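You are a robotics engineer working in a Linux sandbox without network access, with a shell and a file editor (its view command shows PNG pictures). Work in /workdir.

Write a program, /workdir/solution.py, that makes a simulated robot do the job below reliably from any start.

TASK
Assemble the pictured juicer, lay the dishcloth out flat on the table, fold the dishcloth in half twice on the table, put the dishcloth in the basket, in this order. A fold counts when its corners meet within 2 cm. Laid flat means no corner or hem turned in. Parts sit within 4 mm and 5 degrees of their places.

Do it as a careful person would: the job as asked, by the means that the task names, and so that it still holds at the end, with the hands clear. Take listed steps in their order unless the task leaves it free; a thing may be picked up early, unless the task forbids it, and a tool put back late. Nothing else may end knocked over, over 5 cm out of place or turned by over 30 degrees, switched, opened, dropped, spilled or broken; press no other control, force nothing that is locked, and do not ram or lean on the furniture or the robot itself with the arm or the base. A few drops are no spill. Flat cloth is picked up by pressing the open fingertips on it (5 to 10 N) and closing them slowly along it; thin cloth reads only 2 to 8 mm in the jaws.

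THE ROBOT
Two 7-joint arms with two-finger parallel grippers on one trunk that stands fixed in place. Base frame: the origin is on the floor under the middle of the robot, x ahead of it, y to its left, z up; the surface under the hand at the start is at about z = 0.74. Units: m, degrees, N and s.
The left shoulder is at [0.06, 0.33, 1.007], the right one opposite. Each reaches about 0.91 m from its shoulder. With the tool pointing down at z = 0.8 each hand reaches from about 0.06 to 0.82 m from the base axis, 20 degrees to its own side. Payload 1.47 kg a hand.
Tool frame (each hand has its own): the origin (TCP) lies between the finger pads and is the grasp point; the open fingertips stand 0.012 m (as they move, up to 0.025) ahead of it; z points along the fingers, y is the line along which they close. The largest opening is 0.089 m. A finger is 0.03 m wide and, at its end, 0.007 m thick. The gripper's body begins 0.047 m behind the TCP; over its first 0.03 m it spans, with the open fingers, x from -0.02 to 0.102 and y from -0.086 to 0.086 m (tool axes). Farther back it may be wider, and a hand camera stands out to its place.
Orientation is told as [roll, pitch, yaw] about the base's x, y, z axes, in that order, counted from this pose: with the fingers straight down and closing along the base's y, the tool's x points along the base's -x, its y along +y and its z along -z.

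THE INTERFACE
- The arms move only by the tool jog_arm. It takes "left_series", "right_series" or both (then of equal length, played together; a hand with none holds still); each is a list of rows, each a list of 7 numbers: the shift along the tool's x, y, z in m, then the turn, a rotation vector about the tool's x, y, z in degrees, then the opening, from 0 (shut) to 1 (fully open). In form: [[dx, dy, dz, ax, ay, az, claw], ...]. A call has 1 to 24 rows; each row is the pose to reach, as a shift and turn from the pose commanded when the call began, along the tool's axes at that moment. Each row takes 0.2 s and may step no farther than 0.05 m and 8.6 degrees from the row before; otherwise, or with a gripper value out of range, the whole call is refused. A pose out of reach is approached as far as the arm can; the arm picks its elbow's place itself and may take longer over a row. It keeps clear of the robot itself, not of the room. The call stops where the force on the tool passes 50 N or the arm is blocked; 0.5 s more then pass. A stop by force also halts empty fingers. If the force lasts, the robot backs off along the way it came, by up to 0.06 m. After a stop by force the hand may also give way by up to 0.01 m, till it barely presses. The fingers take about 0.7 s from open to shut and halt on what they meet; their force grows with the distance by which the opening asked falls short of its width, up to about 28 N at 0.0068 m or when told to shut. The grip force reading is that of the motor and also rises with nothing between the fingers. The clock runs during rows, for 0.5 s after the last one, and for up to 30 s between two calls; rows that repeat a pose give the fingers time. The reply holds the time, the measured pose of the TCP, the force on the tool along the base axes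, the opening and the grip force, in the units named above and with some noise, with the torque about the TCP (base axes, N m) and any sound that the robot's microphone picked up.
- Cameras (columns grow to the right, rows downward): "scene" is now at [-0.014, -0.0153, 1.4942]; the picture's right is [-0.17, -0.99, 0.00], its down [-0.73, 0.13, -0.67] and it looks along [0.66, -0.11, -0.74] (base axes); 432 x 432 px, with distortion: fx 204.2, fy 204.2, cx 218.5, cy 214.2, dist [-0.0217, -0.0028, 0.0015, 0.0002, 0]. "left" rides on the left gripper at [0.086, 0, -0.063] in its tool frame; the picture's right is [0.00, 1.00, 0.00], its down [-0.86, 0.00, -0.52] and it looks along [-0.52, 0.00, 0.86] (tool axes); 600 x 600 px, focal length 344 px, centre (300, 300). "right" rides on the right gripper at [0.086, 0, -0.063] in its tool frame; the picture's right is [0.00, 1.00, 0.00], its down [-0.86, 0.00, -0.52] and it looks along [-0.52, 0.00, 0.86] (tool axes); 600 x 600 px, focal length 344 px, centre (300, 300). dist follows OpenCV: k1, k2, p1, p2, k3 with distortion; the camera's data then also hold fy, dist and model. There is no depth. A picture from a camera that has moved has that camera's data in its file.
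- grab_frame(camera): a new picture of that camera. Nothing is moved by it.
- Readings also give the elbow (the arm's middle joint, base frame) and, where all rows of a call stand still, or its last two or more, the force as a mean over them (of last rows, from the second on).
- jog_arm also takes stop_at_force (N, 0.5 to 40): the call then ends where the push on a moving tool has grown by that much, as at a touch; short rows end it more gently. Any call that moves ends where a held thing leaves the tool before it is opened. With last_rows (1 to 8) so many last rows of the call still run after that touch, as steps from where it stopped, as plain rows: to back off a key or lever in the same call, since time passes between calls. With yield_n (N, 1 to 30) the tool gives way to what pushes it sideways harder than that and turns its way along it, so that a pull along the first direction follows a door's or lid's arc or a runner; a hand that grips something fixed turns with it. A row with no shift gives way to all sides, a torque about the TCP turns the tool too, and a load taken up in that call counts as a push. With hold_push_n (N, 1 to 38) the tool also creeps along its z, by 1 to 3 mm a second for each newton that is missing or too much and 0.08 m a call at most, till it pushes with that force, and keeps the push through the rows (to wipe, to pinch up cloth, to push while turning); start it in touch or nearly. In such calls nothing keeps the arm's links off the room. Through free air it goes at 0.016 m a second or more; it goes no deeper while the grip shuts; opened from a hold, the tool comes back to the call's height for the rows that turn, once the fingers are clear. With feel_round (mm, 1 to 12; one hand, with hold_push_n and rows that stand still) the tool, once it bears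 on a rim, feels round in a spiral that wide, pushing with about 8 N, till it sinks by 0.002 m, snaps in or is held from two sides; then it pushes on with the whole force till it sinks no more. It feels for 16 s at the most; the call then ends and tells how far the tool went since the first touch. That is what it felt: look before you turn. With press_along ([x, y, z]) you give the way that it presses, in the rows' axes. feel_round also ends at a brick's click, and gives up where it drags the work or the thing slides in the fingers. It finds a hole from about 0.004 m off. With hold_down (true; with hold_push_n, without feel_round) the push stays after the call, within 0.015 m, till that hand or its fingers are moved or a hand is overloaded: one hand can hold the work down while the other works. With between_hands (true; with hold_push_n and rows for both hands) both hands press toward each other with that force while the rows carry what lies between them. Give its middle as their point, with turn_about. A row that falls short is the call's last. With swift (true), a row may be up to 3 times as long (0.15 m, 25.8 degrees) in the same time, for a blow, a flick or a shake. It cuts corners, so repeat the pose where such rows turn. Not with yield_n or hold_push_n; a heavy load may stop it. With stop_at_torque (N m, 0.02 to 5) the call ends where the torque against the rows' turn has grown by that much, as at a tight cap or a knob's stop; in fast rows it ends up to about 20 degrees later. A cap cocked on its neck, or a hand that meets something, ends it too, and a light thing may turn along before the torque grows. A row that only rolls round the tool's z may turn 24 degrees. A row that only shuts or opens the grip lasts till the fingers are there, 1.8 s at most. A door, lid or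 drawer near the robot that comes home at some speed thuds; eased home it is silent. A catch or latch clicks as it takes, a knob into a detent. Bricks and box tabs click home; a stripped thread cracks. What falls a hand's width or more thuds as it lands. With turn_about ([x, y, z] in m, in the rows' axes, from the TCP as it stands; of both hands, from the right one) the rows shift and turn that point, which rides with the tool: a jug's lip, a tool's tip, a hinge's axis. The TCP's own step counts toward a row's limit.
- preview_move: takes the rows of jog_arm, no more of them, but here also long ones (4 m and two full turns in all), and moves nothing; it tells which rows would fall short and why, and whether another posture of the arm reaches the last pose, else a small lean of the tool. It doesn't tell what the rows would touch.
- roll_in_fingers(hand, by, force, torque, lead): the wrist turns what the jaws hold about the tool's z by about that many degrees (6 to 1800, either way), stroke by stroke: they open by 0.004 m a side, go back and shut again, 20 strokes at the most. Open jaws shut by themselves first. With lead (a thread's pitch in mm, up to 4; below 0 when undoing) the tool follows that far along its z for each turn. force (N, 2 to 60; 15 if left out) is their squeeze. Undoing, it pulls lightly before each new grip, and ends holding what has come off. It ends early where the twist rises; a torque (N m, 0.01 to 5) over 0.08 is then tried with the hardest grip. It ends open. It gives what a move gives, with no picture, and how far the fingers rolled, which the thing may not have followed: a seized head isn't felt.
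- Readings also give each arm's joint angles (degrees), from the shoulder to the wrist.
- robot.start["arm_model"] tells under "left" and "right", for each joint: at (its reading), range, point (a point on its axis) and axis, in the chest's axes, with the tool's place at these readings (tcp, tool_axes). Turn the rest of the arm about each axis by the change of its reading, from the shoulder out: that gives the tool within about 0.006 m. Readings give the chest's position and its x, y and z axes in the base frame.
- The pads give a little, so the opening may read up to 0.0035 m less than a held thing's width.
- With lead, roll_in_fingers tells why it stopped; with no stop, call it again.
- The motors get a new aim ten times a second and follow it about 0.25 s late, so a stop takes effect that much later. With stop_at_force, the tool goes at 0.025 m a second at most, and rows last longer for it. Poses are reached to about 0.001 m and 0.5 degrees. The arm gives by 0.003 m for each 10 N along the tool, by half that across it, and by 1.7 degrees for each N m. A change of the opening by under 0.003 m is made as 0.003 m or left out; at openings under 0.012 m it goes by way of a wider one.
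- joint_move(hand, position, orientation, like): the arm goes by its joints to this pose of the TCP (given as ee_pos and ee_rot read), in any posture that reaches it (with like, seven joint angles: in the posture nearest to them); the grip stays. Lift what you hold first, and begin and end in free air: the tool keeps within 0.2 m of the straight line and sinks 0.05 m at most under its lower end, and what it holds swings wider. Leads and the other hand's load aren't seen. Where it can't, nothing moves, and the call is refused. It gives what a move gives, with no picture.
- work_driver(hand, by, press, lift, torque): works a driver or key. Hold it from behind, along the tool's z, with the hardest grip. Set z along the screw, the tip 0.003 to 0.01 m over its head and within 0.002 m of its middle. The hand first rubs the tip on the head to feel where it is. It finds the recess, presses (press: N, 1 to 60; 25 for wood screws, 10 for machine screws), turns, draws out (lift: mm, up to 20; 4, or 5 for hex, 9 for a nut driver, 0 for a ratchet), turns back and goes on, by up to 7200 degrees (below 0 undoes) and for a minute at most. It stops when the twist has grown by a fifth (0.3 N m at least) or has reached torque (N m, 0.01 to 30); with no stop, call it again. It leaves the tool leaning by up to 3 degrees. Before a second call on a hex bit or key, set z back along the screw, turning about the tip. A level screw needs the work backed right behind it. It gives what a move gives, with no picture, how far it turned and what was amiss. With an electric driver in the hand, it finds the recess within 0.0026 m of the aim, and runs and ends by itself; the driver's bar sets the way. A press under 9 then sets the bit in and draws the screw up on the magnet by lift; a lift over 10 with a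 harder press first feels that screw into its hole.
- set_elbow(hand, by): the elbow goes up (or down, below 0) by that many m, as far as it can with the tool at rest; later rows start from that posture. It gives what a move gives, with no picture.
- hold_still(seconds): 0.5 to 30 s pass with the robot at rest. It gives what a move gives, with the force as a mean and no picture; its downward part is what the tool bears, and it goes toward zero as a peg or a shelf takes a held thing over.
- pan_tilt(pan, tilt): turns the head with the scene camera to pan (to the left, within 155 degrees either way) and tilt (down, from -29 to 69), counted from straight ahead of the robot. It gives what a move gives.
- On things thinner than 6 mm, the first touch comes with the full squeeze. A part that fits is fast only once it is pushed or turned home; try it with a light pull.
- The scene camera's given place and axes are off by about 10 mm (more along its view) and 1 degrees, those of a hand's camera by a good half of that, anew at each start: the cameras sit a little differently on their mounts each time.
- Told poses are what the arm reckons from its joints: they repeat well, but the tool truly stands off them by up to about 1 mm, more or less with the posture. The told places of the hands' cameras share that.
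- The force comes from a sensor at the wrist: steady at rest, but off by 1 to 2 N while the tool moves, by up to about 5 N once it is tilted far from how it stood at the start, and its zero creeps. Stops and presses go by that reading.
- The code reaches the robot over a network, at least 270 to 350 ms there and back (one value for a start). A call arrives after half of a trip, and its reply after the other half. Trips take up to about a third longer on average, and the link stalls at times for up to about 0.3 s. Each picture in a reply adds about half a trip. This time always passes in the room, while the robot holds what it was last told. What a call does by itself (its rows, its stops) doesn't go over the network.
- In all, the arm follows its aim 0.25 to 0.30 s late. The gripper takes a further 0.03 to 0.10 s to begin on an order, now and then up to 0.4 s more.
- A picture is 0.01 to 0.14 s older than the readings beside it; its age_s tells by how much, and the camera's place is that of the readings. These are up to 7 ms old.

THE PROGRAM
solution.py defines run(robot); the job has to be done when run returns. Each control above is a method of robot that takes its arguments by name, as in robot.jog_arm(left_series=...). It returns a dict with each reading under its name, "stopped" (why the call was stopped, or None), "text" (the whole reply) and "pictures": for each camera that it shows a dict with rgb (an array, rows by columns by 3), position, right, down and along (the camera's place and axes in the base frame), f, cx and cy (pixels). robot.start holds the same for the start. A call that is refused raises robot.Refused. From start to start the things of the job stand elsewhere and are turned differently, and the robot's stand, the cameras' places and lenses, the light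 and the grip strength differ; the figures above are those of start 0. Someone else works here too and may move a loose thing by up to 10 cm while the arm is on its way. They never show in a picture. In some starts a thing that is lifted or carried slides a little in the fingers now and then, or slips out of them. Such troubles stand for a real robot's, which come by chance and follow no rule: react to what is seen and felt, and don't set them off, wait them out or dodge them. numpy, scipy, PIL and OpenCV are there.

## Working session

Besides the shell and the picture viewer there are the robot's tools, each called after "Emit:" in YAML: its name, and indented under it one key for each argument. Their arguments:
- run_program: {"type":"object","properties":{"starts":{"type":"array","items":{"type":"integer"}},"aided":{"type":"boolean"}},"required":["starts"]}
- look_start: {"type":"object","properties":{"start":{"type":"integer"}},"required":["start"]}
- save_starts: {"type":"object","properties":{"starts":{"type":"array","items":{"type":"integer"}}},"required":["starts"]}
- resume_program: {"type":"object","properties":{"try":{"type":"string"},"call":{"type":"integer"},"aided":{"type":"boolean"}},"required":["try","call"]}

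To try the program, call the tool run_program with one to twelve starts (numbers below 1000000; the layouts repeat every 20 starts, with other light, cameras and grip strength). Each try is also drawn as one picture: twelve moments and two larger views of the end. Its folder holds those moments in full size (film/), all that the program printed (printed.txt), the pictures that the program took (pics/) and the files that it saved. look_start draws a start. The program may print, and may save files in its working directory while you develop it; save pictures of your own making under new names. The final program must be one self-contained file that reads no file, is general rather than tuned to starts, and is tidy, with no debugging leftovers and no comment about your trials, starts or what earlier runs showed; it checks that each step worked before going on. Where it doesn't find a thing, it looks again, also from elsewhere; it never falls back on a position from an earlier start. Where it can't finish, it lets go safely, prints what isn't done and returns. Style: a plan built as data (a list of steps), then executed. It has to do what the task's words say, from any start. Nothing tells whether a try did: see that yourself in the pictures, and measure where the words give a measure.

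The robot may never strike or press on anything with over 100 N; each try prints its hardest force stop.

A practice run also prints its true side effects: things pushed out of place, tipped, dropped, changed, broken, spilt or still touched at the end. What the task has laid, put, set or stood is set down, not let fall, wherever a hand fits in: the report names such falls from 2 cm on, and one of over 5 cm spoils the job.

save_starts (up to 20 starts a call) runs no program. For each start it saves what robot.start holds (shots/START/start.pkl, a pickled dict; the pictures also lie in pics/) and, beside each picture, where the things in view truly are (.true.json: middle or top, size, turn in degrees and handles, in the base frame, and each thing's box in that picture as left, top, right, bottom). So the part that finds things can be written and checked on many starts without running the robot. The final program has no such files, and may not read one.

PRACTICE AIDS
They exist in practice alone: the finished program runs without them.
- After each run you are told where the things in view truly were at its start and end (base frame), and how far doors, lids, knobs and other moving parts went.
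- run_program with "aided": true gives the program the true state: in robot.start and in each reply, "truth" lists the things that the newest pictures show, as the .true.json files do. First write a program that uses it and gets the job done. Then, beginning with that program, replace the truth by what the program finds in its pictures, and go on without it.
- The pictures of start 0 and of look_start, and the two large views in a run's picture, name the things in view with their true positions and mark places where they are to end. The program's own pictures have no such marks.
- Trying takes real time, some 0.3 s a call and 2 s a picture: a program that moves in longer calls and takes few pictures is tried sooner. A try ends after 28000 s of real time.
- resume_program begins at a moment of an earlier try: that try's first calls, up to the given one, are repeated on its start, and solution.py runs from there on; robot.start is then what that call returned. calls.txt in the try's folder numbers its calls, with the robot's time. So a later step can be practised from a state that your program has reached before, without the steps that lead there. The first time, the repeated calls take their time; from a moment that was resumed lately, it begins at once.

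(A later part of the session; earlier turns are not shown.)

```bash
cd /workdir && cat src/c_juicer.py
```

```text
# ---------------------------------------------------------------- assembling the juicer

@dataclass(frozen=True)
class Fitting:
    """How a part is taken and where it sits.

    The fingertips reach down to `tips` over its foot and `aside` from its axis, around a
    spot `width` thick.  Seated, its foot is `seat` over the foot of `base`, the part that
    centres it, and has `play` to either side.  If it bears within `taper` of its seat, it has
    wedged; if more than `slack` short of it, it stands on a rim.
    """
    part: Part
    base: Part
    seat: float
    tips: float
    width: float
    aside: float = 0.0
    play: float = 0.0
    taper: tuple = (0.0, 0.0)
    slack: float = 0.007
    clicks: bool = False


CUP_TAPER = 4.5
HANDLE_BEARING = -90.0
LONGEST_SLIDE = 0.014
PITCHES = (0, 7, -7, 14, -14)
PITCH_RANGE = (-55, 30)
RIGHTS_ITSELF = 45
PART_SURVEY = (((0.45, 0.3), 0.46, 40, 31), ((0.48, 0.25), 0.42, 90, 10), ((0.45, 0.35), 0.42, 180, 0),
               ((0.5, 0.1), 0.46, 180, -20), ((0.45, 0.15), 0.42, 260, 10))
CLOTH_SURVEY = (((0.36, -0.5), 0.42, 180, 0), ((0.45, -0.3), 0.42, 180, 0), ((0.6, -0.15), 0.47, 180, -25),
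                ((0.5, -0.1), 0.42, 100, 10), ((0.5, -0.15), 0.42, 260, 10), ((0.55, -0.1), 0.48, 320, 31),
                ((0.36, -0.2), 0.46, 180, 31), ((0.36, -0.38), 0.46, 180, 15), ((0.76, -0.4), 0.46, 180, -10),
                ((0.76, -0.24), 0.46, 180, -15))


def survey(body, hand, stations):
    return body.survey(hand, [viewpoint((*xy, TABLE), *rest) for xy, *rest in stations])


def hand_points(tool, opening):
    """Points on the outside of the fingers and under the gripper's body."""
    body = itertools.product(np.linspace(-0.02, 0.102, 7), np.linspace(-0.05, 0.05, 5), [-0.047])
    return np.vstack([*finger_points(opening), *body]) @ axes_of(tool).T + tool[:3]


def carried(tool, start, end, twist=0.0):
    """The tool pose that takes a held part from one sighting to another, twisted on its axis."""
    change = end.axes @ turn(twist * UP) @ start.axes.T
    return pose_of(end.foot + change @ (tool[:3] - start.foot), change @ axes_of(tool))


class Juicer:
    """The parts, where they were last seen, and the left hand's work on them."""

    def __init__(self, body):
        self.body = body
        self.seen, self.homes, self.stack, self.views = {}, {}, [STAND], []
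        self.handle, self.load, self.farthest = HANDLE_BEARING, None, 0.8

    # Looking

    def search(self):
        """Find the stand and the loose parts from high above."""
        self.body.park("right")
        self.views, taken = survey(self.body, "left", PART_SURVEY), []
        for part in PARTS:
            if part is STAND or part not in self.stack:
                seen = scan_rings(part, self.views, np.array([0.5, 0.22, TRAY]), (0.3, 0.44), 0.002, taken)
                log("search", part.name, seen, SPY.foot(part))
                if self.is_likely(seen, 0.5) or part not in self.seen:
                    taken.append((seen.foot, part.radius))
                    self.note(part, replace(seen, foot=np.r_[seen.foot[:2], support(part, self.views, seen)]))
        self.farthest = min(self.farthest, max(seen.foot[0] for seen in self.seen.values()) + 0.11)

    def is_likely(self, seen, score):
        """Whether a sighting fits well, and is not of the pictures on the leaflet behind the parts."""
        return seen.score > score and seen.foot[0] < self.farthest

    def note(self, part, seen):
        """Remember where a part is; the parts that are assembled move together."""
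        shift = np.r_[(seen.foot - self.seen.get(part, seen).foot)[:2], 0]
        if part in self.stack and length(shift) > 0.004:
            for other in self.stack:
                self.seen[other] = replace(self.seen[other], foot=self.seen[other].foot + shift)
        self.seen[part] = seen
        if self.is_loose(part):
            self.homes[part] = seen

    def is_loose(self, part):
        return self.seen[part].foot[2] < TRAY + 0.002

    def from_above(self, part, rolls=(0, 45, -45, 90, -90)):
        """A picture from as straight above a part as the arm can get."""
        body, target = self.body, self.seen[part].foot + part.height * UP
        inward = body.arms["left"].heading(target) + 180
        for slant, roll in itertools.product((0, 15, 30), rolls):
            tool = viewpoint(target, 0.19, inward + roll, slant)
            if body.reaches("left", tool, at_height(tool, max(tool[2], self.level()))):
                self.travel(tool, FULL_OPENING)
                return body.look("left")
        raise Trouble(f"the {part.name} is out of reach")

    def true_up(self):
        """Shift the left camera's mount so that the stand is seen on the table, in one place from all sides."""
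        terms, feet = [], []
        for roll in (100, -100, 0):
            view = self.from_above(STAND, (roll, roll / 2, 0))
            seen = fit_rings(STAND, view, scan_rings(STAND, [view], self.seen[STAND].foot, 0.008), 3)
            terms.append(np.c_[np.eye(3, 2), -view.axes])
            feet.append(seen.foot - self.seen[STAND].foot)
        terms, feet = np.vstack([*terms, 0.2 * np.eye(3, 5, 2)]), np.r_[np.ravel(feet), np.zeros(3)]
        answer = np.linalg.lstsq(terms, feet)[0]
        log("true_up", answer, terms @ answer - feet)
        if abs(terms @ answer - feet).max() < 0.0015:
            self.body.cameras["left"][0][:3] += answer[2:]

    def locate(self, part):
        """Measure a part from above; look farther afield if it has gone."""
        for _ in range(4):
            view, foot = self.from_above(part), self.seen[part].foot
            near = scan_rings(part, [view], foot, 0.008)
            log("locate", part.name, near, SPY.foot(part))
            if near.score > 0.58:
                self.note(part, fit_rings(part, view, near))
                return view
            taken = [(seen.foot, other.radius) for other, seen in self.seen.items()
                     if other is not part and not (part in self.stack and other in self.stack)]
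            far = scan_rings(part, [view], foot, 0.14, 0.002, taken)
            log("  far", far)
            if not self.is_likely(far, 0.55):
                self.search()
            elif part in self.stack:
                self.note(part, far)
            else:
                self.note(part, replace(far, foot=np.r_[far.foot[:2], support(part, [view], far)]))
                self.views = survey(self.body, "left", PART_SURVEY)
        raise Trouble(f"the {part.name} is not to be seen standing anywhere")

    # Moving

    def top(self, parts):
        return max(self.seen[part].foot[2] + part.height for part in parts)

    def level(self):
        """The height at which the empty hand clears all parts."""
        return self.top(self.seen) + 0.06

    def travel(self, goal, opening=None, hanging=0.0):
        """Take the left hand to a pose, over all the parts on the way."""
        self.body.travel("left", goal, self.level() + hanging, opening)

    def clearance(self, part, tool, opening):
        """The hand's distance from the other parts and from the cup's handle, up to 15 mm."""
        posts = [(seen.foot, other.radius, other.height) for other, seen in self.seen.items() if other is not part]
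        if CUP in self.stack:
            posts.append((self.seen[CUP].foot + np.r_[0.072 * toward(self.handle), 0], 0.02, CUP.height))
        points = hand_points(tool, opening)
        return min(0.015, *(np.maximum(np.linalg.norm(points[:, :2] - foot[:2], axis=1) - radius,
                                       points[:, 2] - foot[2] - height).min() for foot, radius, height in posts))

    def grasps(self, fitting, views):
        """Ways to take an upright part, as (side, yaw, lean, yaw at its seat)."""
        part, level = fitting.part, np.zeros(2)
        if part is CUP:
            handle = handle_bearing(views, self.seen[part])
            return [(handle + 180, handle + flip, toward(handle) * CUP_TAPER, HANDLE_BEARING + flip)
                    for flip in (-90, 90)]
        if part is SIEVE:
            tab = tab_bearing(views, self.seen[part])
            return [(side, side, level, self.handle + 180) for side in (tab, tab + 180)]
        return [(0, yaw, level, self.handle + 180) for yaw in range(0, 360, 15)]

    def choose_grasp(self, fitting, views, opening):
        """The reachable grasp with the most room, and the hand's yaw at the part's seat."""
        part, arm, choices = fitting.part, self.body.arms["left"], []
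        for (side, yaw, lean, seat_yaw), pitch in itertools.product(self.grasps(fitting, views), PITCHES):
            tips = fitting.tips + FINGER_WIDTH / 2 * abs(toward(pitch)[1])
            tool = tips_at(fitting.aside * toward(side), tips, yaw, lean + pitch * toward(yaw), fitting.width)
            tool = carried(tool, Sighting(np.zeros(3)), self.seen[part])
            rolls = abs(arm.roll(tool)) + abs(arm.roll(pose(self.seen[STAND].foot, 0, seat_yaw)))
            camera_to_leaflet = max(0.3, -toward(yaw)[0]) * (part is SIEVE)
            merit = (self.clearance(part, tool, opening) - 0.02 * camera_to_leaflet - 1e-5 * rolls
                     - 0.001 * abs(pitch))
            choices.append((merit, tool, seat_yaw))
        for _, tool, seat_yaw in sorted(choices, key=lambda choice: -choice[0]):
            if self.body.reaches("left", tool, at_height(tool, self.level() + fitting.tips)):
                return tool, seat_yaw
        raise Trouble(f"the {part.name} is out of reach")

    def holds(self):
        return self.body.opening["left"] == 0 and self.body.width("left") > 0.0007

    def let_go(self, fitting, seen):
        body = self.body
        body.grip("left", fitting.width + 0.008, rows=2)
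        self.seen[fitting.part], self.load = seen, None
        body.move("left", at_height(body.aim["left"], seen.foot[2] + fitting.part.height + 0.045))

    def take(self, fitting):
        """Grasp a part and lift it; tell how it is held, or None if that has not worked."""
        body, part = self.body, fitting.part
        above = self.locate(part)
        seen, opening = self.seen[part], fitting.width + (0.022 if fitting.width < 0.02 else 0.014)
        tool, _ = self.choose_grasp(fitting, [above, *self.views], opening)
        self.travel(at_height(tool, seen.foot[2] + part.height + 0.085), FULL_OPENING)
        slanted = body.look("left")
        again = fit_rings(part, slanted, seen)
        log("take", seen, again, SPY.foot(part))
        if again.score < 0.4 or length(again.foot - seen.foot) > 0.007:
            return None
        tool, seat_yaw = self.choose_grasp(fitting, [above, slanted], opening)
        body.settle("left", np.r_[at_height(tool, max(tool[2], seen.foot[2] + part.height + 0.034)), opening])
        if body.move("left", tool, stop_at_force=6):
            return None
        body.grip("left", 0, rows=4)
        if not -0.0033 < body.width("left") - fitting.width < 0.0022:
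            body.grip("left", opening)
            return None
        grasp = body.tool("left")
        if not fitting.aside:
            closing = axes_of(grasp)[:, 1]
            seen = replace(seen, foot=seen.foot - closing * (closing @ (seen.foot - grasp[:3])))
        log("held", seen, SPY.foot(part))
        self.load = fitting, carried(grasp, seen, self.homes[part])
        body.move("left", shifted(body.aim["left"], z=0.02), step=0.01)
        return grasp, seen, seat_yaw

    def seat_of(self, fitting):
        """Where a part belongs: on its base, and as near the stand's axis as its play allows."""
        foot = self.seen[fitting.base].foot + fitting.seat * UP
        off = (self.seen[STAND].foot - foot)[:2]
        return Sighting(foot + np.r_[unit(off) * min(length(off), fitting.play), 0])

    def lower(self, seat, force=4):
        """Lower the held part till it bears; tell how far short of its seat that is."""
        self.body.move("left", shifted(seat, z=-0.008), stop_at_force=force, step=0.003)
        return self.body.tool("left")[2] - seat[2]

    def insert(self, fitting, seat):
        """Lower the held part into its seat, feeling for it if it lands on a rim.

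        A part that has slid in the fingers is home before the hand is, and may leave them there.
        """
        body, short = self.body, self.lower(seat)
        log("touch", round(short * 1000, 1), SPY.foot(fitting.part), SPY.foot(fitting.base))
        if fitting.taper[0] < short < fitting.taper[1] and self.holds():
            short = self.lower(seat, force=9)
            log("pushed", round(short * 1000, 1), SPY.foot(fitting.part), SPY.foot(fitting.base))
        if fitting.slack < short < 0.03 and self.holds():
            body.move("left", body.aim["left"], wait=3, hold_push_n=9, feel_round=5)
            body.move("left", shifted(body.aim["left"], z=0.003))
            short = self.lower(at_height(body.aim["left"], seat[2]))
            log("felt", round(short * 1000, 1), SPY.foot(fitting.part), SPY.foot(fitting.base))
        return -0.004 < short < (fitting.slack if fitting.clicks else LONGEST_SLIDE) or not self.holds()

    def put(self, fitting, grasp, held, seat_yaw):
        """Set the held part in its seat, or back where it stood if it does not go in."""
        body, goal = self.body, self.seat_of(fitting)
        seat = carried(grasp, held, goal, seat_yaw - grasp[5])
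        over = shifted(seat, z=self.top(self.stack) - goal.foot[2] + 0.022)
        self.travel(over, hanging=fitting.tips)
        body.settle("left", over)
        if self.holds() and self.insert(fitting, seat):
            self.let_go(fitting, goal)
            return True
        self.put_back()
        return False

    def put_back(self):
        """Set a part that is still in the hand back where it stood."""
        if self.load and self.holds():
            fitting, tool = self.load
            with suppress(Trouble):
                self.travel(shifted(tool, z=0.035), hanging=fitting.tips + 0.015)
            self.lower(tool)
            self.let_go(fitting, self.homes[fitting.part])
        self.load = None

    def press(self, fitting):
        """Press a part home with the shut fingertips; tell whether it is home."""
        body, seen = self.body, self.seen[fitting.part]
        tool = tips_at(seen.foot, seen.foot[2] + fitting.part.height, body.aim["left"][5])
        for force in (28, 36):
            self.travel(shifted(tool, z=0.03), 0.0)
            body.settle("left", shifted(tool, z=0.01))
            body.move("left", shifted(tool, z=-0.016), stop_at_force=force, step=0.002)
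            clicked, short = body.heard_click(), body.tool("left")[2] - tool[2]
            log("press", round(short * 1000, 1), clicked, SPY.foot(fitting.part))
            body.move("left", shifted(tool, z=0.02))
            if clicked:
                return True
        return abs(short) < 0.002

    def righted(self, part):
        """A picture from above a part; if the strainer shows askew in it, its high side is pressed down first."""
        for _ in range(3):
            view = self.from_above(part)
            seen = fit_rings(STRAINER, view, self.seen[STRAINER], 5)
            log("   tilt", seen, SPY.foot(STRAINER))
            if length(seen.tilt) < 4.5:
                break
            high = seen.foot + seen.axes @ np.r_[0.054 * unit(across(seen.tilt)), STRAINER.height]
            tool = tips_at(high, high[2], 180 + wrap(bearing(seen.tilt), 180))
            self.travel(shifted(tool, z=0.02), 0.0)
            self.body.move("left", shifted(tool, z=-0.016), stop_at_force=8, step=0.003)
            self.body.move("left", shifted(tool, z=0.03))
        return view

    def sits(self, fitting):
        """Whether the part is seen in its place."""
        part, goal = fitting.part, self.seen[fitting.base].foot + fitting.seat * UP
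        view = self.righted(part) if part in (STRAINER, SIEVE) else self.from_above(part)
        seen = self.seen[part] = fit_rings(part, view, scan_rings(part, [view], goal, 0.012))
        log("sits", seen, SPY.foot(part))
        if part is CUP:
            self.handle = handle_bearing([view], seen)
        if part in (SIEVE, LIME, LEMON):
            self.note(STRAINER, fit_rings(STRAINER, view, self.seen[STRAINER]))
            log("   around", self.seen[STRAINER], SPY.foot(STRAINER))
            goal[:2] = self.seen[STRAINER].foot[:2]
        return seen.score > 0.5 and length(seen.foot - goal) < (0.008 if part is GRIP else 0.004)

    # Standing up a fallen cone

    def find_cone(self, cone):
        """How a cone rests on the table or the tray; None if it is not seen there."""
        others = {part: seen for part, seen in self.seen.items() if part is not cone}
        views = survey(self.body, "left", PART_SURVEY)
        xy = spot_cone(cone, views, others, self.farthest)
        floor = support(cone, views, Sighting(np.r_[xy, TABLE]))
        seen = fit_cone(cone, views, others, xy, floor)
        log("cone", seen, length(seen.tilt), floor, SPY.foot(cone))
        if seen.score < 0.4:
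            return None
        self.note(cone, Sighting(np.r_[seen.foot[:2], floor]))
        return seen

    def has_room(self, cone, tool, opening):
        """Whether the leaning hand reaches a pose, with its wrist clear of the other parts and the leaflet."""
        line = [tool - np.r_[back * axes_of(tool)[:, 2], 0, 0, 0] for back in (0, 0.05, 0.1)]
        return (all(self.clearance(cone, each, opening) > 0.002 and each[0] < self.farthest for each in line)
                and self.body.reaches("left", tool, at_height(tool, self.level() + 0.03)))

    def lying_grasps(self, fitting, seen):
        """Grasps across a lying cone's base, each with how far the hand can raise the cone's tip from there."""
        side, (least, most) = bearing(seen.axes[:2, 2]), PITCH_RANGE
        for pitch in sorted(range(least, most + 1, 5), key=abs):
            lowest = self.seen[fitting.part].foot[2] + 0.003 + FINGER_WIDTH / 2 * abs(toward(pitch)[1])
            for yaw, rise in ((side, most - pitch), (side + 180, pitch - least)):
                lean = pitch * toward(yaw)
                tips = seen.foot + 0.004 * seen.axes[:, 2] + 0.009 * axes_of(pose(lean, 0, yaw, lean))[:, 2]
                tool = tips_at(tips, max(tips[2], lowest), yaw, lean, fitting.width)
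                yield tool, rise * (length(seen.tilt) - rise < RIGHTS_ITSELF)

    def plan_turnover(self, fitting, seen, opening):
        """A grasp of a lying cone, and the pose that sets it down where the tray has become free.

        If the hand has no room to lean far enough to right it, it is laid there, pointing to the free side.
        """
        cone, place = fitting.part, (self.homes[CUP].foot + self.homes[STRAINER].foot) / 2
        grasps = sorted(self.lying_grasps(fitting, seen), key=lambda each: -each[1])
        for twist, (tool, rise) in itertools.product((0, 15, -15), grasps):
            grasp = carried(tool, seen, seen, twist)
            if self.has_room(cone, grasp, opening):
                for side in (-90 if rise else 90) + np.array([0, 30, -30, 60, -60]):
                    goal = resting(cone, place[:2], place[2], side, length(seen.tilt) - rise)
                    release = carried(tool, seen, goal, side - bearing(seen.axes[:2, 2]))
                    if self.has_room(cone, release, opening):
                        log("turnover", rise, twist, side, grasp, release)
                        return grasp, release
        raise Trouble(f"the fallen {cone.name} cannot be taken")

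    def stand_up(self, fitting):
        """Turn a cone over until it is no longer seen lying."""
        body, opening = self.body, fitting.width + 0.018
        for _ in range(4):
            seen = self.find_cone(fitting.part)
            if not seen or length(seen.tilt) < RIGHTS_ITSELF:
                return
            grasp, release = self.plan_turnover(fitting, seen, opening)
            self.travel(shifted(grasp, z=0.06), opening, hanging=0.03)
            body.move("left", grasp, stop_at_force=4)
            body.grip("left", 0, rows=4)
            log("cone held", body.width("left"), SPY.foot(fitting.part))
            if abs(body.width("left") - fitting.width) < 0.005:
                self.load = fitting, grasp
                self.travel(shifted(release, z=0.02), hanging=0.03)
                self.lower(release)
            body.grip("left", opening, rows=3)
            self.load = None
        raise Trouble(f"the {fitting.part.name} does not stand up")

    # Assembling

    def fit(self, fitting):
        """Put one part on the juicer."""
        log("=====", fitting.part.name)
        for attempt in range(6):
            if (attempt or fitting.base is STAND) and self.is_loose(fitting.part):
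                self.locate(self.stack[-1])
            if attempt and fitting.part in CONE_COLOURS:
                self.stand_up(fitting)
            taken = self.take(fitting)
            if (taken and self.put(fitting, *taken) and (not fitting.clicks or self.press(fitting))
                    and self.sits(fitting)):
                self.stack.append(fitting.part)
                return
            log("RETRY", SPY.foot(fitting.part))
        raise Trouble(f"the {fitting.part.name} does not sit in its place")


FITTINGS = (
    Fitting(CUP, STAND, seat=0.016, tips=0.05, width=0.0056, aside=0.0507, taper=(0.0025, 0.014)),
    Fitting(STRAINER, CUP, seat=0.063, tips=0.006, width=0.01, play=0.0018),
    Fitting(SIEVE, STRAINER, seat=0.004, tips=0.007, width=0.004, aside=0.03, play=0.0012, slack=0.0025),
    Fitting(LIME, STRAINER, seat=0.004, tips=0.005, width=0.038, taper=(0.006, 0.018), slack=0.006, clicks=True),
    Fitting(LEMON, LIME, seat=0.0, tips=0.005, width=0.058, play=0.001),
    Fitting(DOME, STRAINER, seat=0.016, tips=0.0555, width=0.012, play=0.002),
    Fitting(GRIP, DOME, seat=0.0545, tips=0.006, width=0.029, taper=(0.006, 0.015), slack=0.006, clicks=True),
)
```

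```bash
cd /workdir && cat dev/x23.py dev/x20.py dev/build.sh; cat src/f_plan.py
```

```text
def experiment(robot):
    global SETBACKS, ROUNDS
    b = Body(robot); T = (Trouble, ValueError, robot.Refused)
    if layout_index(robot) in (1, 3):
        SETBACKS = 0; ROUNDS = 6; J = fake_juicer(robot, b)
        print(execute(make_plan(b, J, Cloth(b, J))[9:], T)); return
    SETBACKS = 1; J = Juicer(b); put = J.put; done = set()
    rng = np.random.default_rng(layout_index(robot))
    def drop(fitting, grasp, held, seat_yaw):
        if fitting.part in CONE_COLOURS and fitting not in done:
            done.add(fitting); a, z = b.aim['left'], J.level() + fitting.tips; to = J.seen[STAND].foot[:2] - a[:2]
            goal = pose(a[:2] + rng.uniform(0.25, 1.0) * (length(to) - 0.11) * unit(to), z, a[5], rng.uniform(25, 40) * toward(a[5]) * -1)
            b.move('left', at_height(a, z), goal); b.grip('left', fitting.width + 0.02); J.load = None
            log('DROPPED', fitting.part.name); return False
        return put(fitting, grasp, held, seat_yaw)
    J.put = drop
    print(execute(make_plan(b, J, Cloth(b, J))[:7], T))
def experiment(robot):
    global SETBACKS, ROUNDS
    SETBACKS = 3; ROUNDS = 11
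    real_run(robot)
#!/bin/bash
# build.sh [experiment file]: with a file, a practice build; without, the final program
cd /workdir
if [ -n "$1" ]; then cat src/*.py dev/hook.py "$1" > solution.py; else cat src/*.py | grep -v '^ *log(' | grep -v '^ *SPY.snap()' > solution.py; fi
python3 -m py_compile solution.py && rm -rf __pycache__


# ---------------------------------------------------------------- the plan

SETBACKS = 8


@dataclass(frozen=True)
class Step:
    """An action that raises Trouble unless it has worked, and how to recover from that.

    After a trouble, work goes on with the last step that finds things as it needs them.
    """
    goal: str
    action: Callable
    recover: Callable
    ready: Callable = lambda: True


def make_plan(body, juicer, cloth):
    return [
        Step("find the juicer's parts", juicer.search, juicer.put_back),
        Step("true up the left camera", juicer.true_up, juicer.put_back),
        *(Step(f"fit the {fitting.part.name}", partial(juicer.fit, fitting), juicer.put_back) for fitting in FITTINGS),
        Step("find the dishcloth and the basket", cloth.search, juicer.put_back),
        Step("lay the dishcloth out flat", cloth.spread, cloth.put_down),
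        Step("fold the dishcloth once", cloth.fold_lengthwise, cloth.recover, cloth.is_flat),
        Step("turn the dishcloth to the table's edge", cloth.turn_to_edge, cloth.recover, cloth.is_strip),
        Step("fold the dishcloth again", cloth.fold_across, cloth.recover, cloth.is_in_lane),
        Step("put the dishcloth in the basket", cloth.stow, cloth.recover, cloth.is_packet),
        Step("slide the basket back", cloth.return_basket, cloth.put_down),
        Step("take the hands clear", partial(body.park, "right"), cloth.put_down),
    ]


def attempt(action, goal, troubles):
    """Whether an action has worked."""
    try:
        log("STEP", goal)
        action()
    except troubles as trouble:
        print(f"could not {goal}: {trouble}")
        log("TROUBLE", trouble)
        return False
    return True


def execute(plan, troubles):
    """Work through the steps; tell which are not done."""
    count, setbacks = 0, 0
    while count < len(plan) and setbacks <= SETBACKS:
        if attempt(plan[count].action, plan[count].goal, troubles):
            count += 1
            continue
        setbacks += 1
        for _ in range(3):
            if attempt(plan[count].recover, "let go and look again", troubles):
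                break
        while not plan[count].ready():
            count -= 1
    return [step.goal for step in plan[count:]]


def run(robot):
    body = Body(robot)
    juicer = Juicer(body)
    undone = execute(make_plan(body, juicer, Cloth(body, juicer)), (Trouble, ValueError, robot.Refused))
    print("not done: " + "; ".join(undone) if undone else "done")
```

```bash
cd /workdir && cat src/e_cloth.py
```

```text
# ---------------------------------------------------------------- handling the cloth

PINCH_OPENING = 0.042
PINCH_FORCE = 8
PINCH_PITCHES = (0, 6, -6, 12, -12, 18, -18)
HEM_DEPTH = -0.005
TOP_LAYER_DEPTH = 0.014
CORNER_INSETS = (0.011, 0.024, 0.04, 0.055)
JUICER_SHAPE = ((0.095, TABLE + 0.11), (0.068, TABLE + 0.15), (0.03, TABLE + 0.18))
SHELF_FRONT = 0.27
HANG_HEIGHT = TABLE + 0.39
CLEAR_OF_ARMS = 0.25
TRAILS = {"left": ((0.15, -0.27), (0.15, -0.03)), "right": ((0.15, -0.43), (0.15, -0.03))}
RIDGE_INSET = 0.016
RIDGE_RISE = ((-0.03, 0.056), (-0.06, 0.104), (-0.09, 0.136), (-0.12, 0.147))
RIDGE_FALL = ((-0.075, 0.13), (-0.035, 0.102), (-0.005, 0.065), (0.015, 0.028), (0.025, 0.012))
SLIDE_OPENING = 0.05
SLIDE_INSET = 0.095
KINK_INSET = 0.07
BESIDE_BASE = -0.518
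STOW_ASIDES = (0.022, 0.012)
OVERHANG = 0.027
SCOOP_LEAN = 45
SCOOP_PATH = ((-0.06, 0.03), (-0.06, -0.04), (-0.007, -0.04), (-0.006, 0.0))
STOW_LEANS = (4, 22)
STOW_PLACE = 0.74
STOW_YAW = -100
RIM_OPENING = 0.034
ROUNDS = 30


@dataclass(frozen=True)
class Pinch:
    """The open hand's pose on the cloth, and how it shifts as the fingers shut."""
    tool: np.ndarray
    draw: np.ndarray


def hem_pinch(hem, inward, yaw, depth, lean, pitch):
    """A pinch that draws the outer finger in from `depth` inside a hem, at a yaw near the given one."""
    yaw += wrap(bearing(across(inward)) - yaw, 180)
    tool = tips_at(hem + (depth + PINCH_OPENING / 2) * inward, TABLE + FINGER_WIDTH / 2 * abs(toward(pitch)[1]),
                   yaw, pitch * toward(yaw) + lean * inward, PINCH_OPENING)
    return Pinch(tool, PINCH_OPENING / 2 * inward)


def tips_of(tool, opening=0.0):
    """A tool's pose, moved to the middle between its fingertips."""
    return tool + np.r_[tip_ahead(opening) * axes_of(tool)[:, 2], 0, 0, 0]


def laying_curve(drop, room, power=1.4):
    """How far back and how high a hand passes so that hanging cloth comes to lie behind it.

    What `room` there is beyond the cloth's `drop` goes into drawing it along, first and last.
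    """
    angles, last = np.linspace(0, math.pi / 2, 15), np.clip((room - drop) / 2, 0, 0.025)
    run = min(room, drop)
    curve = np.c_[last + run * (1 - np.sin(angles) ** (2 / power)), (drop - 0.02) * np.cos(angles) ** (2 / power)]
    return np.vstack([(room, curve[0, 1]), curve, (0, 0)])


class Cloth:
    """The dishcloth, its basket, and both hands' work on them."""

    def __init__(self, body, juicer):
        self.body, self.juicer = body, juicer
        self.outline = self.basket = self.basket_home = self.edge = self.end = None
        self.pinches, self.tried, self.perch, self.depth = {}, [], 0.0, HEM_DEPTH
        self.rounds, self.asides = iter(range(ROUNDS)), None

    # Looking

    def search(self):
        """Find the cloth, the basket and the table's near right corner from high above."""
        self.body.park("left")
        views = survey(self.body, "right", CLOTH_SURVEY)
        self.basket = find_basket(views, (0.75, -0.3), (0.22, 0.25))
        self.basket_home = self.basket_home or self.basket
        self.edge, self.end = table_corner(views)
        log("table", self.edge, self.end)
        self.outline = Outline(views, (0.45, -0.3), step=0.002)

    def views_of(self, xy, *stations):
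        """Pictures by the right hand from stations (shift, slant), with the left hand out of the way."""
        if self.body.aim["left"][1] < 0.3:
            self.body.park("left")
        tools = [viewpoint(np.r_[xy + shift, TABLE], 0.46, 180, slant) for shift, slant in stations]
        return self.body.survey("right", map(self.body.arms["right"].nearest, tools))

    def look(self):
        """Measure the cloth's outline from two sides; look farther afield if it is not to be seen."""
        for _ in range(3):
            views = self.views_of(self.outline.centre, ((-0.1, -0.08), 15), ((-0.1, 0.08), 31))
            try:
                self.outline = Outline(views, self.outline.centre)
            except Trouble:
                self.search()
                continue
            log("look", SPY.outline(self.outline))
            if self.outline.whole:
                return self.outline
        raise Trouble("the dishcloth is not to be seen as a whole")

    def corner_below(self, hand, corner):
        """A corner as the hovering hand sees it."""
        seen = Outline([self.body.look(hand)], corner.place, half=0.1).same_as(corner)
        log("below", hand, corner.place, seen is not corner and (seen.place, round(seen.quality, 2)), SPY.cloth())
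        return seen

    # Pinching

    def clearance(self, tool, opening):
        """The hand's distance from the juicer, the basket's wall and the shelf at the table's end."""
        points = hand_points(tool, opening)
        radial = np.linalg.norm(points[:, :2] - self.juicer.seen[STAND].foot[:2], axis=1)
        gaps = [np.maximum(radial - radius, points[:, 2] - top) for radius, top in JUICER_SHAPE]
        gaps.append(np.maximum(abs(self.basket.distance(points[:, :2]) + 0.008) - 0.008,
                               points[:, 2] - BASKET_RIM - 0.005))
        gaps.append(np.maximum(points[:, 1] - self.end + 0.01, self.edge + SHELF_FRONT - points[:, 0]))
        return float(np.min(gaps))

    def plan_corner(self, hand, corner, yaw, deeper=0.0, lean=2):
        """A pinch with room and reach on that side of a corner which runs along the yaw, or None."""
        arm = self.body.arms[hand]
        hem, side = sorted((corner.onward, corner.backward), key=lambda way: -abs(way @ toward(yaw)))
        inward = across(hem) * np.sign(across(hem) @ side)
        for extra, inset, pitch in itertools.product((0, 0.01, 0.02), CORNER_INSETS, PINCH_PITCHES):
            if pitch * toward(yaw) @ hem > 0:
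                inset += 0.01  # The fingertips touch with that edge alone which is next to the corner.
            pinch = hem_pinch(corner.place + inset * hem, inward, yaw, self.depth + deeper + extra, lean, pitch)
            if (not arm.strain(pinch.tool) and not arm.strain(shifted(pinch.tool, z=0.08))
                    and self.clearance(pinch.tool, PINCH_OPENING) > 0.004 and self.body.reaches(hand, pinch.tool)):
                return pinch
        return None

    def hover(self, hand, tool, opening=PINCH_OPENING, elbow_out=0.0):
        body, level = self.body, self.juicer.level()
        above = body.arms[hand].nearest(at_height(tool, level + 0.05))
        if elbow_out and body.arms[hand].solve(above, elbow_out=elbow_out) is not None:
            body.swing(hand, above, elbow_out)
        body.travel(hand, shifted(tool, z=0.08), level, opening)

    def pinch(self, pinches):
        """Press the open fingertips on the cloth and shut them slowly; tell whether they all hold it."""
        body, shares = self.body, np.r_[np.zeros(7), np.linspace(0, 1, 12)]
        self.pinches.update(pinches)
        body.follow({hand: [shifted(pinch.tool, z=0.04), shifted(pinch.tool, z=0.012)]
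                     for hand, pinch in pinches.items()}, step=0.02)
        body.follow({hand: [np.r_[shifted(body.aim[hand], share * pinch.draw), (1 - share) * PINCH_OPENING]
                            for share in shares] for hand, pinch in pinches.items()},
                    wait=2, hold_push_n=PINCH_FORCE, press_along=(-UP @ axes_of(body.aim[min(pinches)])).tolist())
        self.perch = max(body.tool(hand)[2] - pinch.tool[2] for hand, pinch in pinches.items())
        for _ in range(2):
            if not body.follow({hand: [np.r_[shifted(pinch.tool, pinch.draw, 0.012), 0]]
                                for hand, pinch in pinches.items()}, wait=1):
                break
        log("pinched", [(hand, body.width(hand)) for hand in pinches], SPY.cloth())
        if all(map(self.holds, pinches)):
            return True
        body.follow({hand: [np.r_[body.aim[hand], PINCH_OPENING]] for hand in pinches}, wait=3)
        body.follow({hand: [shifted(pinch.tool, z=0.08)] for hand, pinch in pinches.items()})
        return False

    def holds(self, hand):
        return self.body.opening[hand] == 0 and 0.0007 < self.body.width(hand) < 0.02

    def take_corner(self, hand, corner, yaw, elbow_out=0.0):
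        """Look at a corner from close by and pinch it; try deeper, or leaning if a finger rested on a ridge."""
        self.hover(hand, self.plan_corner(hand, corner, yaw).tool, elbow_out=elbow_out)
        deeper, lean = 0.0, 2
        for _ in range(3):
            corner = self.corner_below(hand, corner)
            pinch = self.plan_corner(hand, corner, yaw, deeper, lean)
            if not pinch:
                break
            if self.pinch({hand: pinch}):
                return
            if self.perch > 0.004:
                lean = min(lean + math.degrees(self.perch / PINCH_OPENING), 16)
            else:
                deeper, lean = deeper + 0.007, 2
        raise Trouble(f"the {hand} hand has not got hold of the dishcloth")

    # Carrying

    def tips(self, hand):
        return tips_of(self.body.aim[hand])

    def holding_pose(self, hand, tips):
        return self.body.arms[hand].leaning(tips[:2], tips[2], tips[5], tips[3:5])

    def carry(self, ways, **options):
        """Lead the fingertips that hold the cloth through poses."""
        tools = {hand: [self.holding_pose(hand, tips) for tips in way] for hand, way in ways.items()}
        self.body.follow(tools, **options)
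        stopped = str(self.body.reading["stopped"])
        if not all(map(self.holds, ways)) or "left the tool" in stopped:
            raise Trouble("the dishcloth has slipped from a hand")
        miss = max(length(self.body.tool(hand)[:3] - way[-1][:3]) for hand, way in tools.items())
        if "blocked" in stopped or "passed its limit" in stopped or (miss > 0.03 and "stop_at_force" not in options):
            raise Trouble("a hand is held up with the dishcloth")

    def hem_ways(self, span, lines):
        """Both hands' ways as they hold a hem along lines (x, y, z, direction).

        Where one hand is behind the other, they lean apart.
        """
        ways = {"left": [], "right": []}
        for *middle, z, direction in lines:
            apart = ramp(direction, -90, -20) * ramp(z, TABLE + 0.06, TABLE + 0.28)
            near, far = (middle + side * span / 2 * toward(direction) for side in (-1, 1))
            ways["left"].append(pose(near, z, direction + 180, (0, -60 * apart * ramp(-near[1], 0.02, 0.35))))
            ways["right"].append(pose(far, z, direction + 180, (15 * apart, 30 * apart)))
        return ways

    def smooth_out(self, outwards):
        """Let go by pressing on the table and pushing the hem outward with the leading finger."""
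        body, shares = self.body, np.r_[np.zeros(4), np.linspace(0, 1, 12)]
        body.follow({hand: [np.r_[shifted(body.aim[hand], opening / 2 * way), opening]
                            for opening in shares * PINCH_OPENING] for hand, way in outwards.items()},
                    wait=1, hold_push_n=4)
        body.follow({hand: [shifted(body.aim[hand], z=0.06)] for hand in outwards}, step=0.015)
        log("released", SPY.cloth())

    def let_go(self, ways, opening, stroke=0.0):
        """Open with the trailing finger still, so that what was held tips over, and stroke that flat."""
        body, shifts = self.body, (opening / 2, opening / 2 + stroke)
        body.follow({hand: [np.r_[shifted(body.aim[hand], shift * way), opening] for shift in shifts]
                     for hand, way in ways.items()}, step=0.004)
        body.follow({hand: [shifted(body.aim[hand], z=0.06)] for hand in ways}, step=0.02)
        log("released", SPY.cloth())

    def outward(self, hand):
        """Where the side of the hand is that was outside the hem as it pinched."""
        pinch = self.pinches[hand]
        return -toward(bearing(pinch.draw) + self.body.aim[hand][5] - pinch.tool[5])

    def put_down(self):
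        """Trail what a hand still holds onto the table, and let go of it."""
        body, keeper = self.body, next(filter(self.holds, reversed(HANDS)), None)
        for hand in HANDS:
            if hand != keeper:
                body.grip(hand, max(body.opening[hand], PINCH_OPENING))
                body.park(hand)
        if keeper:
            if self.tips(keeper)[2] > TABLE + 0.1:
                self.trail(keeper)
            self.lead(keeper, pose(self.tips(keeper), TABLE + 0.008, body.aim[keeper][5]))
            body.grip(keeper, PINCH_OPENING)
            body.move(keeper, shifted(body.aim[keeper], z=0.06), step=0.02)
        log("released", SPY.cloth())

    def recover(self):
        """Let go of the cloth and see how it lies; if it hangs over the table's edge, slide it back first."""
        self.put_down()
        if self.look().points[:, 0].min() < self.edge - 0.016 and self.outline.centre[1] < self.lane()[0][1] + 0.07:
            tail, head = self.outline.ends(toward(180))
            self.slide(head, unit(head - tail), head + (0.025, 0), unit(head - tail))
            self.look()

    def lead(self, hand, *way):
        """Lead one hand's fingertips through poses, or as near to them as it gets."""
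        self.body.move(hand, *(self.body.arms[hand].nearest(self.holding_pose(hand, tips)) for tips in way), step=0.03)

    def trail(self, hand):
        """Draw the cloth that hangs from one hand out on the table."""
        start, end = (self.place() + shift for shift in TRAILS[hand])
        yaw, way = self.body.aim[hand][5], unit(end - start)
        self.lead(hand, *(pose(end - back * way, TABLE + 0.008 + up, yaw)
                          for back, up in laying_curve(0.4, length(end - start))))

    # Spreading

    def place(self):
        """The near left corner of the place where the cloth is to lie."""
        return np.array([max(self.edge + 0.012, CLEAR_OF_ARMS), min(self.juicer.seen[STAND].foot[1] - 0.125, -0.04)])

    def can_take(self, hem):
        """Whether both hands reach their spots, with the left one clear of the right arm."""
        yaw = bearing(hem.left.place - hem.right.place)
        left, right = (spot.place - self.body.arms["right"].points[0, :2] for spot in (hem.left, hem.right))
        return (length(left) > 0.2 and left @ across(unit(right)) > 0.055
                and self.plan_corner("left", hem.left, yaw) and self.plan_corner("right", hem.right, yaw))

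    def best_hem(self, short=False):
        """The two spots that most surely share a hem, or a short one, and that the hands can take; or None."""
        choices = []
        for hem, merit in self.outline.likely_hems():
            merit *= not (short and hem.long)
            places, apart = np.r_[hem.left.place, hem.right.place], length(hem.left.place - hem.right.place)
            merit *= hem.left.quality * hem.right.quality * ramp(apart, 0.19, 0.22) * ramp(apart, 0.415, 0.402)
            choices.append((merit * 0.5 ** sum(length(places - each) < 0.06 for each in self.tried), hem))
        for merit, hem in sorted(choices, key=lambda choice: -choice[0]):
< truncated lines 297-433 >
...["right"].roll(tool))):
            stroked = shifted(tool, PINCH_OPENING / 2 * way)
            if (min(self.clearance(tool, 0.0), self.clearance(stroked, PINCH_OPENING)) > 0.004
                    and self.body.reaches("right", tool, stroked)):
                self.hover("right", tool, 0.0)
                self.body.move("right", shifted(tool, z=0.008), step=0.02)
                return self.smooth_out({"right": way})

    def is_flat(self):
        """Whether the cloth was last seen flat, and where the hands can fold it."""
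        outline, middle = self.outline, self.place() + CLOTH_SIZE[::-1] / (2, -2)
        return (outline.fills(CLOTH_SIZE, 0.0095, 0.011, 0.0088) and outline.points[:, 0].min() > self.edge - 0.012
                and abs(outline.askew) < 20 and length(outline.centre - middle) < 0.08 and self.ridge_pinches())

    def iron_corners(self):
        """If the cloth lies flat but for curled corners, stroke those outward and look again."""
        if self.outline.fills(CLOTH_SIZE, 0.012, 0.011, 0.03) and self.outline.curls():
            for corner, way, cut in self.outline.curls():
                log("iron", corner, cut)
                self.iron(corner - min(2 * cut + 0.014, 0.05) * way, way)
            self.look()

    def choose_hem(self, count, remedy):
        """The far long hem if it lies open: laid down at the near side, it is turned over and can be stroked flat."""
        hem = not remedy and self.outline.far_hem(0.03 + 0.012 * ((count + 2) % 3))
        log("far", remedy, hem and (hem.left.place, hem.right.place, hem.share, bool(self.can_take(hem))))
        return hem if hem and self.can_take(hem) else self.best_hem(short=remedy == "short hem")

    def spread(self):
        """Shake the cloth out until it is seen to lie flat.

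        Where a round gets nowhere, the next takes the top layer of a cloth that lies double, or a short hem
        of one that lies nearly open.  When it comes to that again, the cloth is drawn out by one corner.
        """
        remedies, last = [], 0.0
        for count in self.rounds:
            self.look()
            if self.is_in_basket():
                self.draw_out()
                self.look()
            self.make_room()
            self.iron_corners()
            if self.is_flat():
                return
            openness, remedy = self.outline.openness, None
            if abs(openness - last) < 0.05 and openness < 0.94:
                remedy = "top layer" if openness < 0.7 else "short hem"
                remedies.append(remedy)
            last = 0.0 if remedy else openness
            self.depth = TOP_LAYER_DEPTH if remedy == "top layer" else HEM_DEPTH
            hem = (not remedy or remedies.count(remedy) % 2) and self.choose_hem(count, remedy)
            try:
                self.shake_out(hem) if hem else self.draw_out()
            except Trouble:
                log("SLIP", sys.exc_info()[1])
                self.put_down()
        raise Trouble("the dishcloth does not lie flat")

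    # Folding

    def ridge_pinches(self):
        """Pinches at both ends of the flat cloth's middle line; none unless there is room for them."""
        left, right = self.outline.ends(toward(-90))
        along = unit(right - left)
        tools = {hand: tips_at(spot, TABLE, bearing(-along), opening=PINCH_OPENING)
                 for hand, spot in (("right", right - RIDGE_INSET * along), ("left", left + RIDGE_INSET * along))}
        if all(self.clearance(tool, PINCH_OPENING) > 0.004 and self.body.reaches(hand, tool)
               for hand, tool in tools.items()):
            return {hand: Pinch(tool, np.zeros(2)) for hand, tool in tools.items()}
        return {}

    def fold_lengthwise(self):
        """Pinch up the middle line with both hands, let the halves hang and lay them down together."""
        pinches = self.ridge_pinches()
        yaw = pinches["right"].tool[5]
        away = toward(yaw - 90)
        for hand, pinch in pinches.items():
            self.hover(hand, pinch.tool)
            if not self.outline.shows_in(self.body.look(hand)):
                raise Trouble("the dishcloth has moved")
        if not self.pinch(pinches):
            raise Trouble("the hands have not got hold of the dishcloth")
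        for path, step, wait in ((RIDGE_RISE, 0.02, 5), (RIDGE_FALL, 0.0495, 1)):
            self.carry({hand: [pose(pinch.tool[:2] + out * away, TABLE + up, yaw) for out, up in path]
                        for hand, pinch in pinches.items()}, step=step, wait=wait)
            log("ridge", SPY.cloth())
        self.let_go(dict.fromkeys(HANDS, away), 0.03, 0.026)
        self.look()
        if not self.is_strip():
            raise Trouble("the corners of the first fold do not meet")

    def is_strip(self):
        """Whether the cloth was last seen neatly folded once, lying either way."""
        measures = np.array([CLOTH_SIZE / (1, 2), (0.018, 0.014), (0.012, 0.009)])
        return self.outline.fills(*measures, 0.024) or self.outline.fills(*measures[:, ::-1], 0.024)

    def slide(self, end, way, goal, goal_way, inset=SLIDE_INSET):
        """Press on the folded cloth behind an end that points some way, and lead that end to a goal."""
        body, path = self.body, []
        start, stop = end - inset * way, goal - inset * goal_way
        twist = wrap(bearing(goal_way) - bearing(way))
        tool = tips_at(start, TABLE + 0.004, 90 + wrap(bearing(goal_way), 180) - twist, opening=SLIDE_OPENING)
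        self.hover("right", tool, SLIDE_OPENING)
        if not self.outline.shows_in(body.look("right")):
            raise Trouble("the dishcloth has moved")
        for share in np.linspace(0, 1, 9)[1:]:
            place = start + share * (stop - start)
            rim = place + (self.outline.points - start) @ turn(-share * twist * UP)[:2, :2]
            back = sum(self.basket.distance(rim - (each, 0)).min() < 0.003 for each in np.arange(10) * 0.003) * 0.003
            path.append(pose(place - start - (back, 0), 0, share * twist))
        body.move("right", shifted(tool, z=0.008), step=0.02)
        body.move("right", body.aim["right"], wait=9, hold_push_n=4)
        body.move("right", *(body.aim["right"] + shift for shift in path), step=0.012, hold_push_n=4)
        body.move("right", shifted(body.aim["right"], z=0.06))
        log("slid", SPY.cloth())

    def lane(self):
        """Where the folded cloth is to meet the table's edge, beside the base, and the way that it runs from there."""
        brink = np.array([self.edge, max(BESIDE_BASE - 0.022, self.end + 0.083)])
        return brink, unit((CLOTH_SIZE[0], max(brink[1], self.end + 0.11) - brink[1]))

    def is_in_lane(self):
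        """Whether the strip was last seen straight, with one end at the table's edge."""
        if not self.outline.fills(CLOTH_SIZE[::-1] / (2, 1), 0.016, 0.012, 0.024):
            return False
        (tail, head), (brink, way) = self.outline.ends(toward(180)), self.lane()
        return length(head - brink) < 0.05 and unit(tail - head) @ way > 0.98

    def strip_ends(self, brink):
        """The middles of the strip's ends and the ways that they point, the one next to a place first."""
        corners = sorted((corner.place for corner in self.outline.quad), key=lambda corner: length(corner - brink))
        for first, second in (corners[:2], corners[2:]):
            middle, way = (first + second) / 2, across(unit(first - second))
            yield middle, way * np.sign(way @ (middle - np.mean(corners, 0)))

    def turn_to_edge(self):
        """Lead the strip's right end to the table's edge, and then its other end straight behind that.

        A kink that is left is drawn out by the end at the edge.
        """
        brink, way = self.lane()
        if length(self.outline.sides[0]) > CLOTH_SIZE[1] or length(self.outline.ends(-way)[1] - brink) > 0.05:
            tail, head = self.outline.ends(toward(-90) if length(self.outline.sides[0]) > CLOTH_SIZE[1] else -way)
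            self.slide(head, unit(head - tail), brink - 0.018 * way, -way)
            self.outline.centre = brink + (CLOTH_SIZE[0] / 2, 0.03)
            self.look()
        for count in range(6):
            near, far = self.strip_ends(brink)
            if count % 2 and -near[1] @ way < 0.985:
                log("kink", near)
                self.slide(*near, brink - 0.018 * way, -way, KINK_INSET)
            else:
                self.slide(*far, brink + (CLOTH_SIZE[0] - 0.012) * way, way)
            self.look()
            if self.is_in_lane():
                return
        raise Trouble("the dishcloth does not lie straight at the table's edge")

    def jut_out(self):
        """Pull the near end over the table's edge, in the lane if it is far off that; tell where the ends are then."""
        (tail, head), (brink, onward) = self.outline.ends(toward(180)), self.lane()
        way = unit(head - tail)
        meets = head + way * (self.edge - head[0]) / way[0]
        if -0.03 < meets[1] - brink[1] < 0.012 and -way @ onward > 0.98:
            brink, onward = meets, -way
        log("jut", tail, head, meets, brink)
        self.slide(head, way, brink - OVERHANG * onward, -onward)
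        return brink + (length(head - tail) - OVERHANG) * onward, brink - OVERHANG * onward

    def scoop(self, tail, head):
        """Take the end that juts out between the fingers, from below and above; tell how deep they hold it."""
        body, inward = self.body, unit(tail - head)
        brink = head + inward * (self.edge - head[0]) / inward[0]

        def jaws(low, opening):
            onward, up = low + opening / 2 * toward(SCOOP_LEAN)
            return np.r_[tips_at(brink + onward * inward, TABLE + up, bearing(inward) + 90, SCOOP_LEAN * inward,
                                 opening), opening]

        way = [jaws(low, 0.085) for low in SCOOP_PATH]
        body.travel("right", way[0][:6], TABLE + 0.16, 0.085)
        SPY.snap()
        if body.move("right", *way[1:], step=0.012):
            body.move("right", *way[1::-1], step=0.012)
            raise Trouble("the right hand is held up at the table's edge")
        body.move("right", *(jaws(SCOOP_PATH[-1], opening) for opening in np.linspace(0.085, 0, 10)), wait=3)
        log("scooped", body.width("right"), SPY.cloth())
        SPY.snap()
        if not self.holds("right"):
            raise Trouble("the right hand has not got hold of the dishcloth")
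        return length(brink - head) + SCOOP_PATH[-1][0]

    def fold_across(self):
        """Take one end at the table's edge and lay it over onto the other."""
        tail, head = self.jut_out()
        depth, inward = self.scoop(tail, head), unit(tail - head)
        start = self.tips("right")
        end = pose(tail - (depth + 0.003) * inward, TABLE + 0.01, start[5], -15 * inward)
        self.carry({"right": [shifted(start + share * (end - start), z=0.12 * math.sin(share * math.pi) ** 0.8)
                              for share in (1 - np.cos(np.linspace(0, 3.14, 15)[1:])) / 2]}, step=0.02, wait=1)
        log("over", SPY.cloth())
        SPY.snap()
        self.let_go({"right": inward}, PINCH_OPENING)
        SPY.snap()
        self.outline.centre, self.asides = (3 * tail + head) / 4, iter(STOW_ASIDES)
        self.look()
        if not self.is_packet():
            raise Trouble("the corners of the second fold do not meet")

    def is_packet(self):
        """Whether the cloth was last seen neatly folded twice, and clear of the basket."""
        return (self.outline.fills(CLOTH_SIZE[::-1] / 2, (0.014, 0.016), (0.014, 0.009), 0.02)
                and self.basket.distance(self.outline.points).min() > 0)

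    # Stowing

    def basket_way(self, depth, aside):
        """Poses that trail the hanging cloth over the basket's left end, pitched no more than the reach needs.

        The fingers lean toward the cloth's free end, so that its layers are bent little and keep together.
        """
        drop, arm = CLOTH_SIZE[0] / 2 - depth, self.body.arms["right"]
        for pitch in range(0, 27, 3):
            lengthwise, way = (toward(self.basket.yaw + angle) for angle in (0, 0.55 * pitch))
            end = self.basket.centre + (0.08 - depth) * lengthwise - aside * across(way) - (pitch / 2000, 0)
            hang = drop * toward(pitch)[0] + CLOTH_SIZE[1] / 4 * toward(pitch)[1]
            poses = [pose(end - back * way, BASKET_FLOOR + 0.015 + up, bearing(way) + 270,
                          pitch * across(way) - np.interp(up, (0, 0.13), STOW_LEANS) * lengthwise)
                     for back, up in laying_curve(hang + 0.004, 0.2)]
            if not any(arm.strain(tips_at(tips, tips[2], tips[5], tips[3:5])) for tips in poses[9:]):
                break
        log("basket way", pitch, 1)
        return [shifted(poses[0], -0.035 * way, 0.045), shifted(poses[0], -0.035 * way), *poses], way

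    def fetch_basket(self):
        """Look at the basket, and draw it near and straight enough for the hand to work in it."""
        self.look_at_basket()
        x, y = self.basket.centre
        self.move_basket(Basket(np.array([min(x, STOW_PLACE), y]), min(self.basket.yaw, STOW_YAW)))

    def return_basket(self):
        """Slide the basket back to where it belongs."""
        home = self.basket_home
        self.move_basket(home)
        if length(self.basket.centre - home.centre) > 0.04 or abs(self.basket.yaw - home.yaw) > 24:
            raise Trouble("the basket does not stand in its place")

    def stow(self):
        """Take the folded cloth by its creased end and lay it in the basket, trailing it over the rim."""
        tail, head = self.jut_out()
        self.fetch_basket()
        aside = np.clip(BESIDE_BASE - head[1], 0, next(self.asides, 0.0))
        log("aside", aside, STOW_LEANS)
        laying, way = self.basket_way(self.scoop(tail + (0, aside), head + (0, aside)), aside)
        start, rise = self.tips("right"), laying[0][2] - TABLE
        lifting = [pose(start[:2] + (back, 0), start[2] + up, start[5], start[3:5] * (1 - up / rise))
                   for back, up in laying_curve(rise, 0.13)[::-1]]
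        self.carry({"right": [*lifting, laying[0]]}, step=0.02, wait=3)
        log("over", SPY.cloth())
        SPY.snap()
        self.carry({"right": laying[1:]}, step=0.03)
        log("laid", SPY.cloth())
        SPY.snap()
        self.let_go({"right": way}, 0.03, 0.01)
        SPY.snap()
        self.outline = Outline(self.look_at_basket(), self.basket.centre, z=BASKET_FLOOR + 0.003)
        log("look", SPY.outline(self.outline))
        log("stowed", self.basket.distance(self.outline.points).max())
        if not self.is_in_basket():
            raise Trouble("the dishcloth is not in the basket")
        if not self.outline.fills(CLOTH_SIZE / 2, 0.0125, 0.0125, 0.0145):
            raise Trouble("the dishcloth has not kept its folds")

    def is_in_basket(self):
        return self.basket.distance(self.outline.points).max() < 0.01
```

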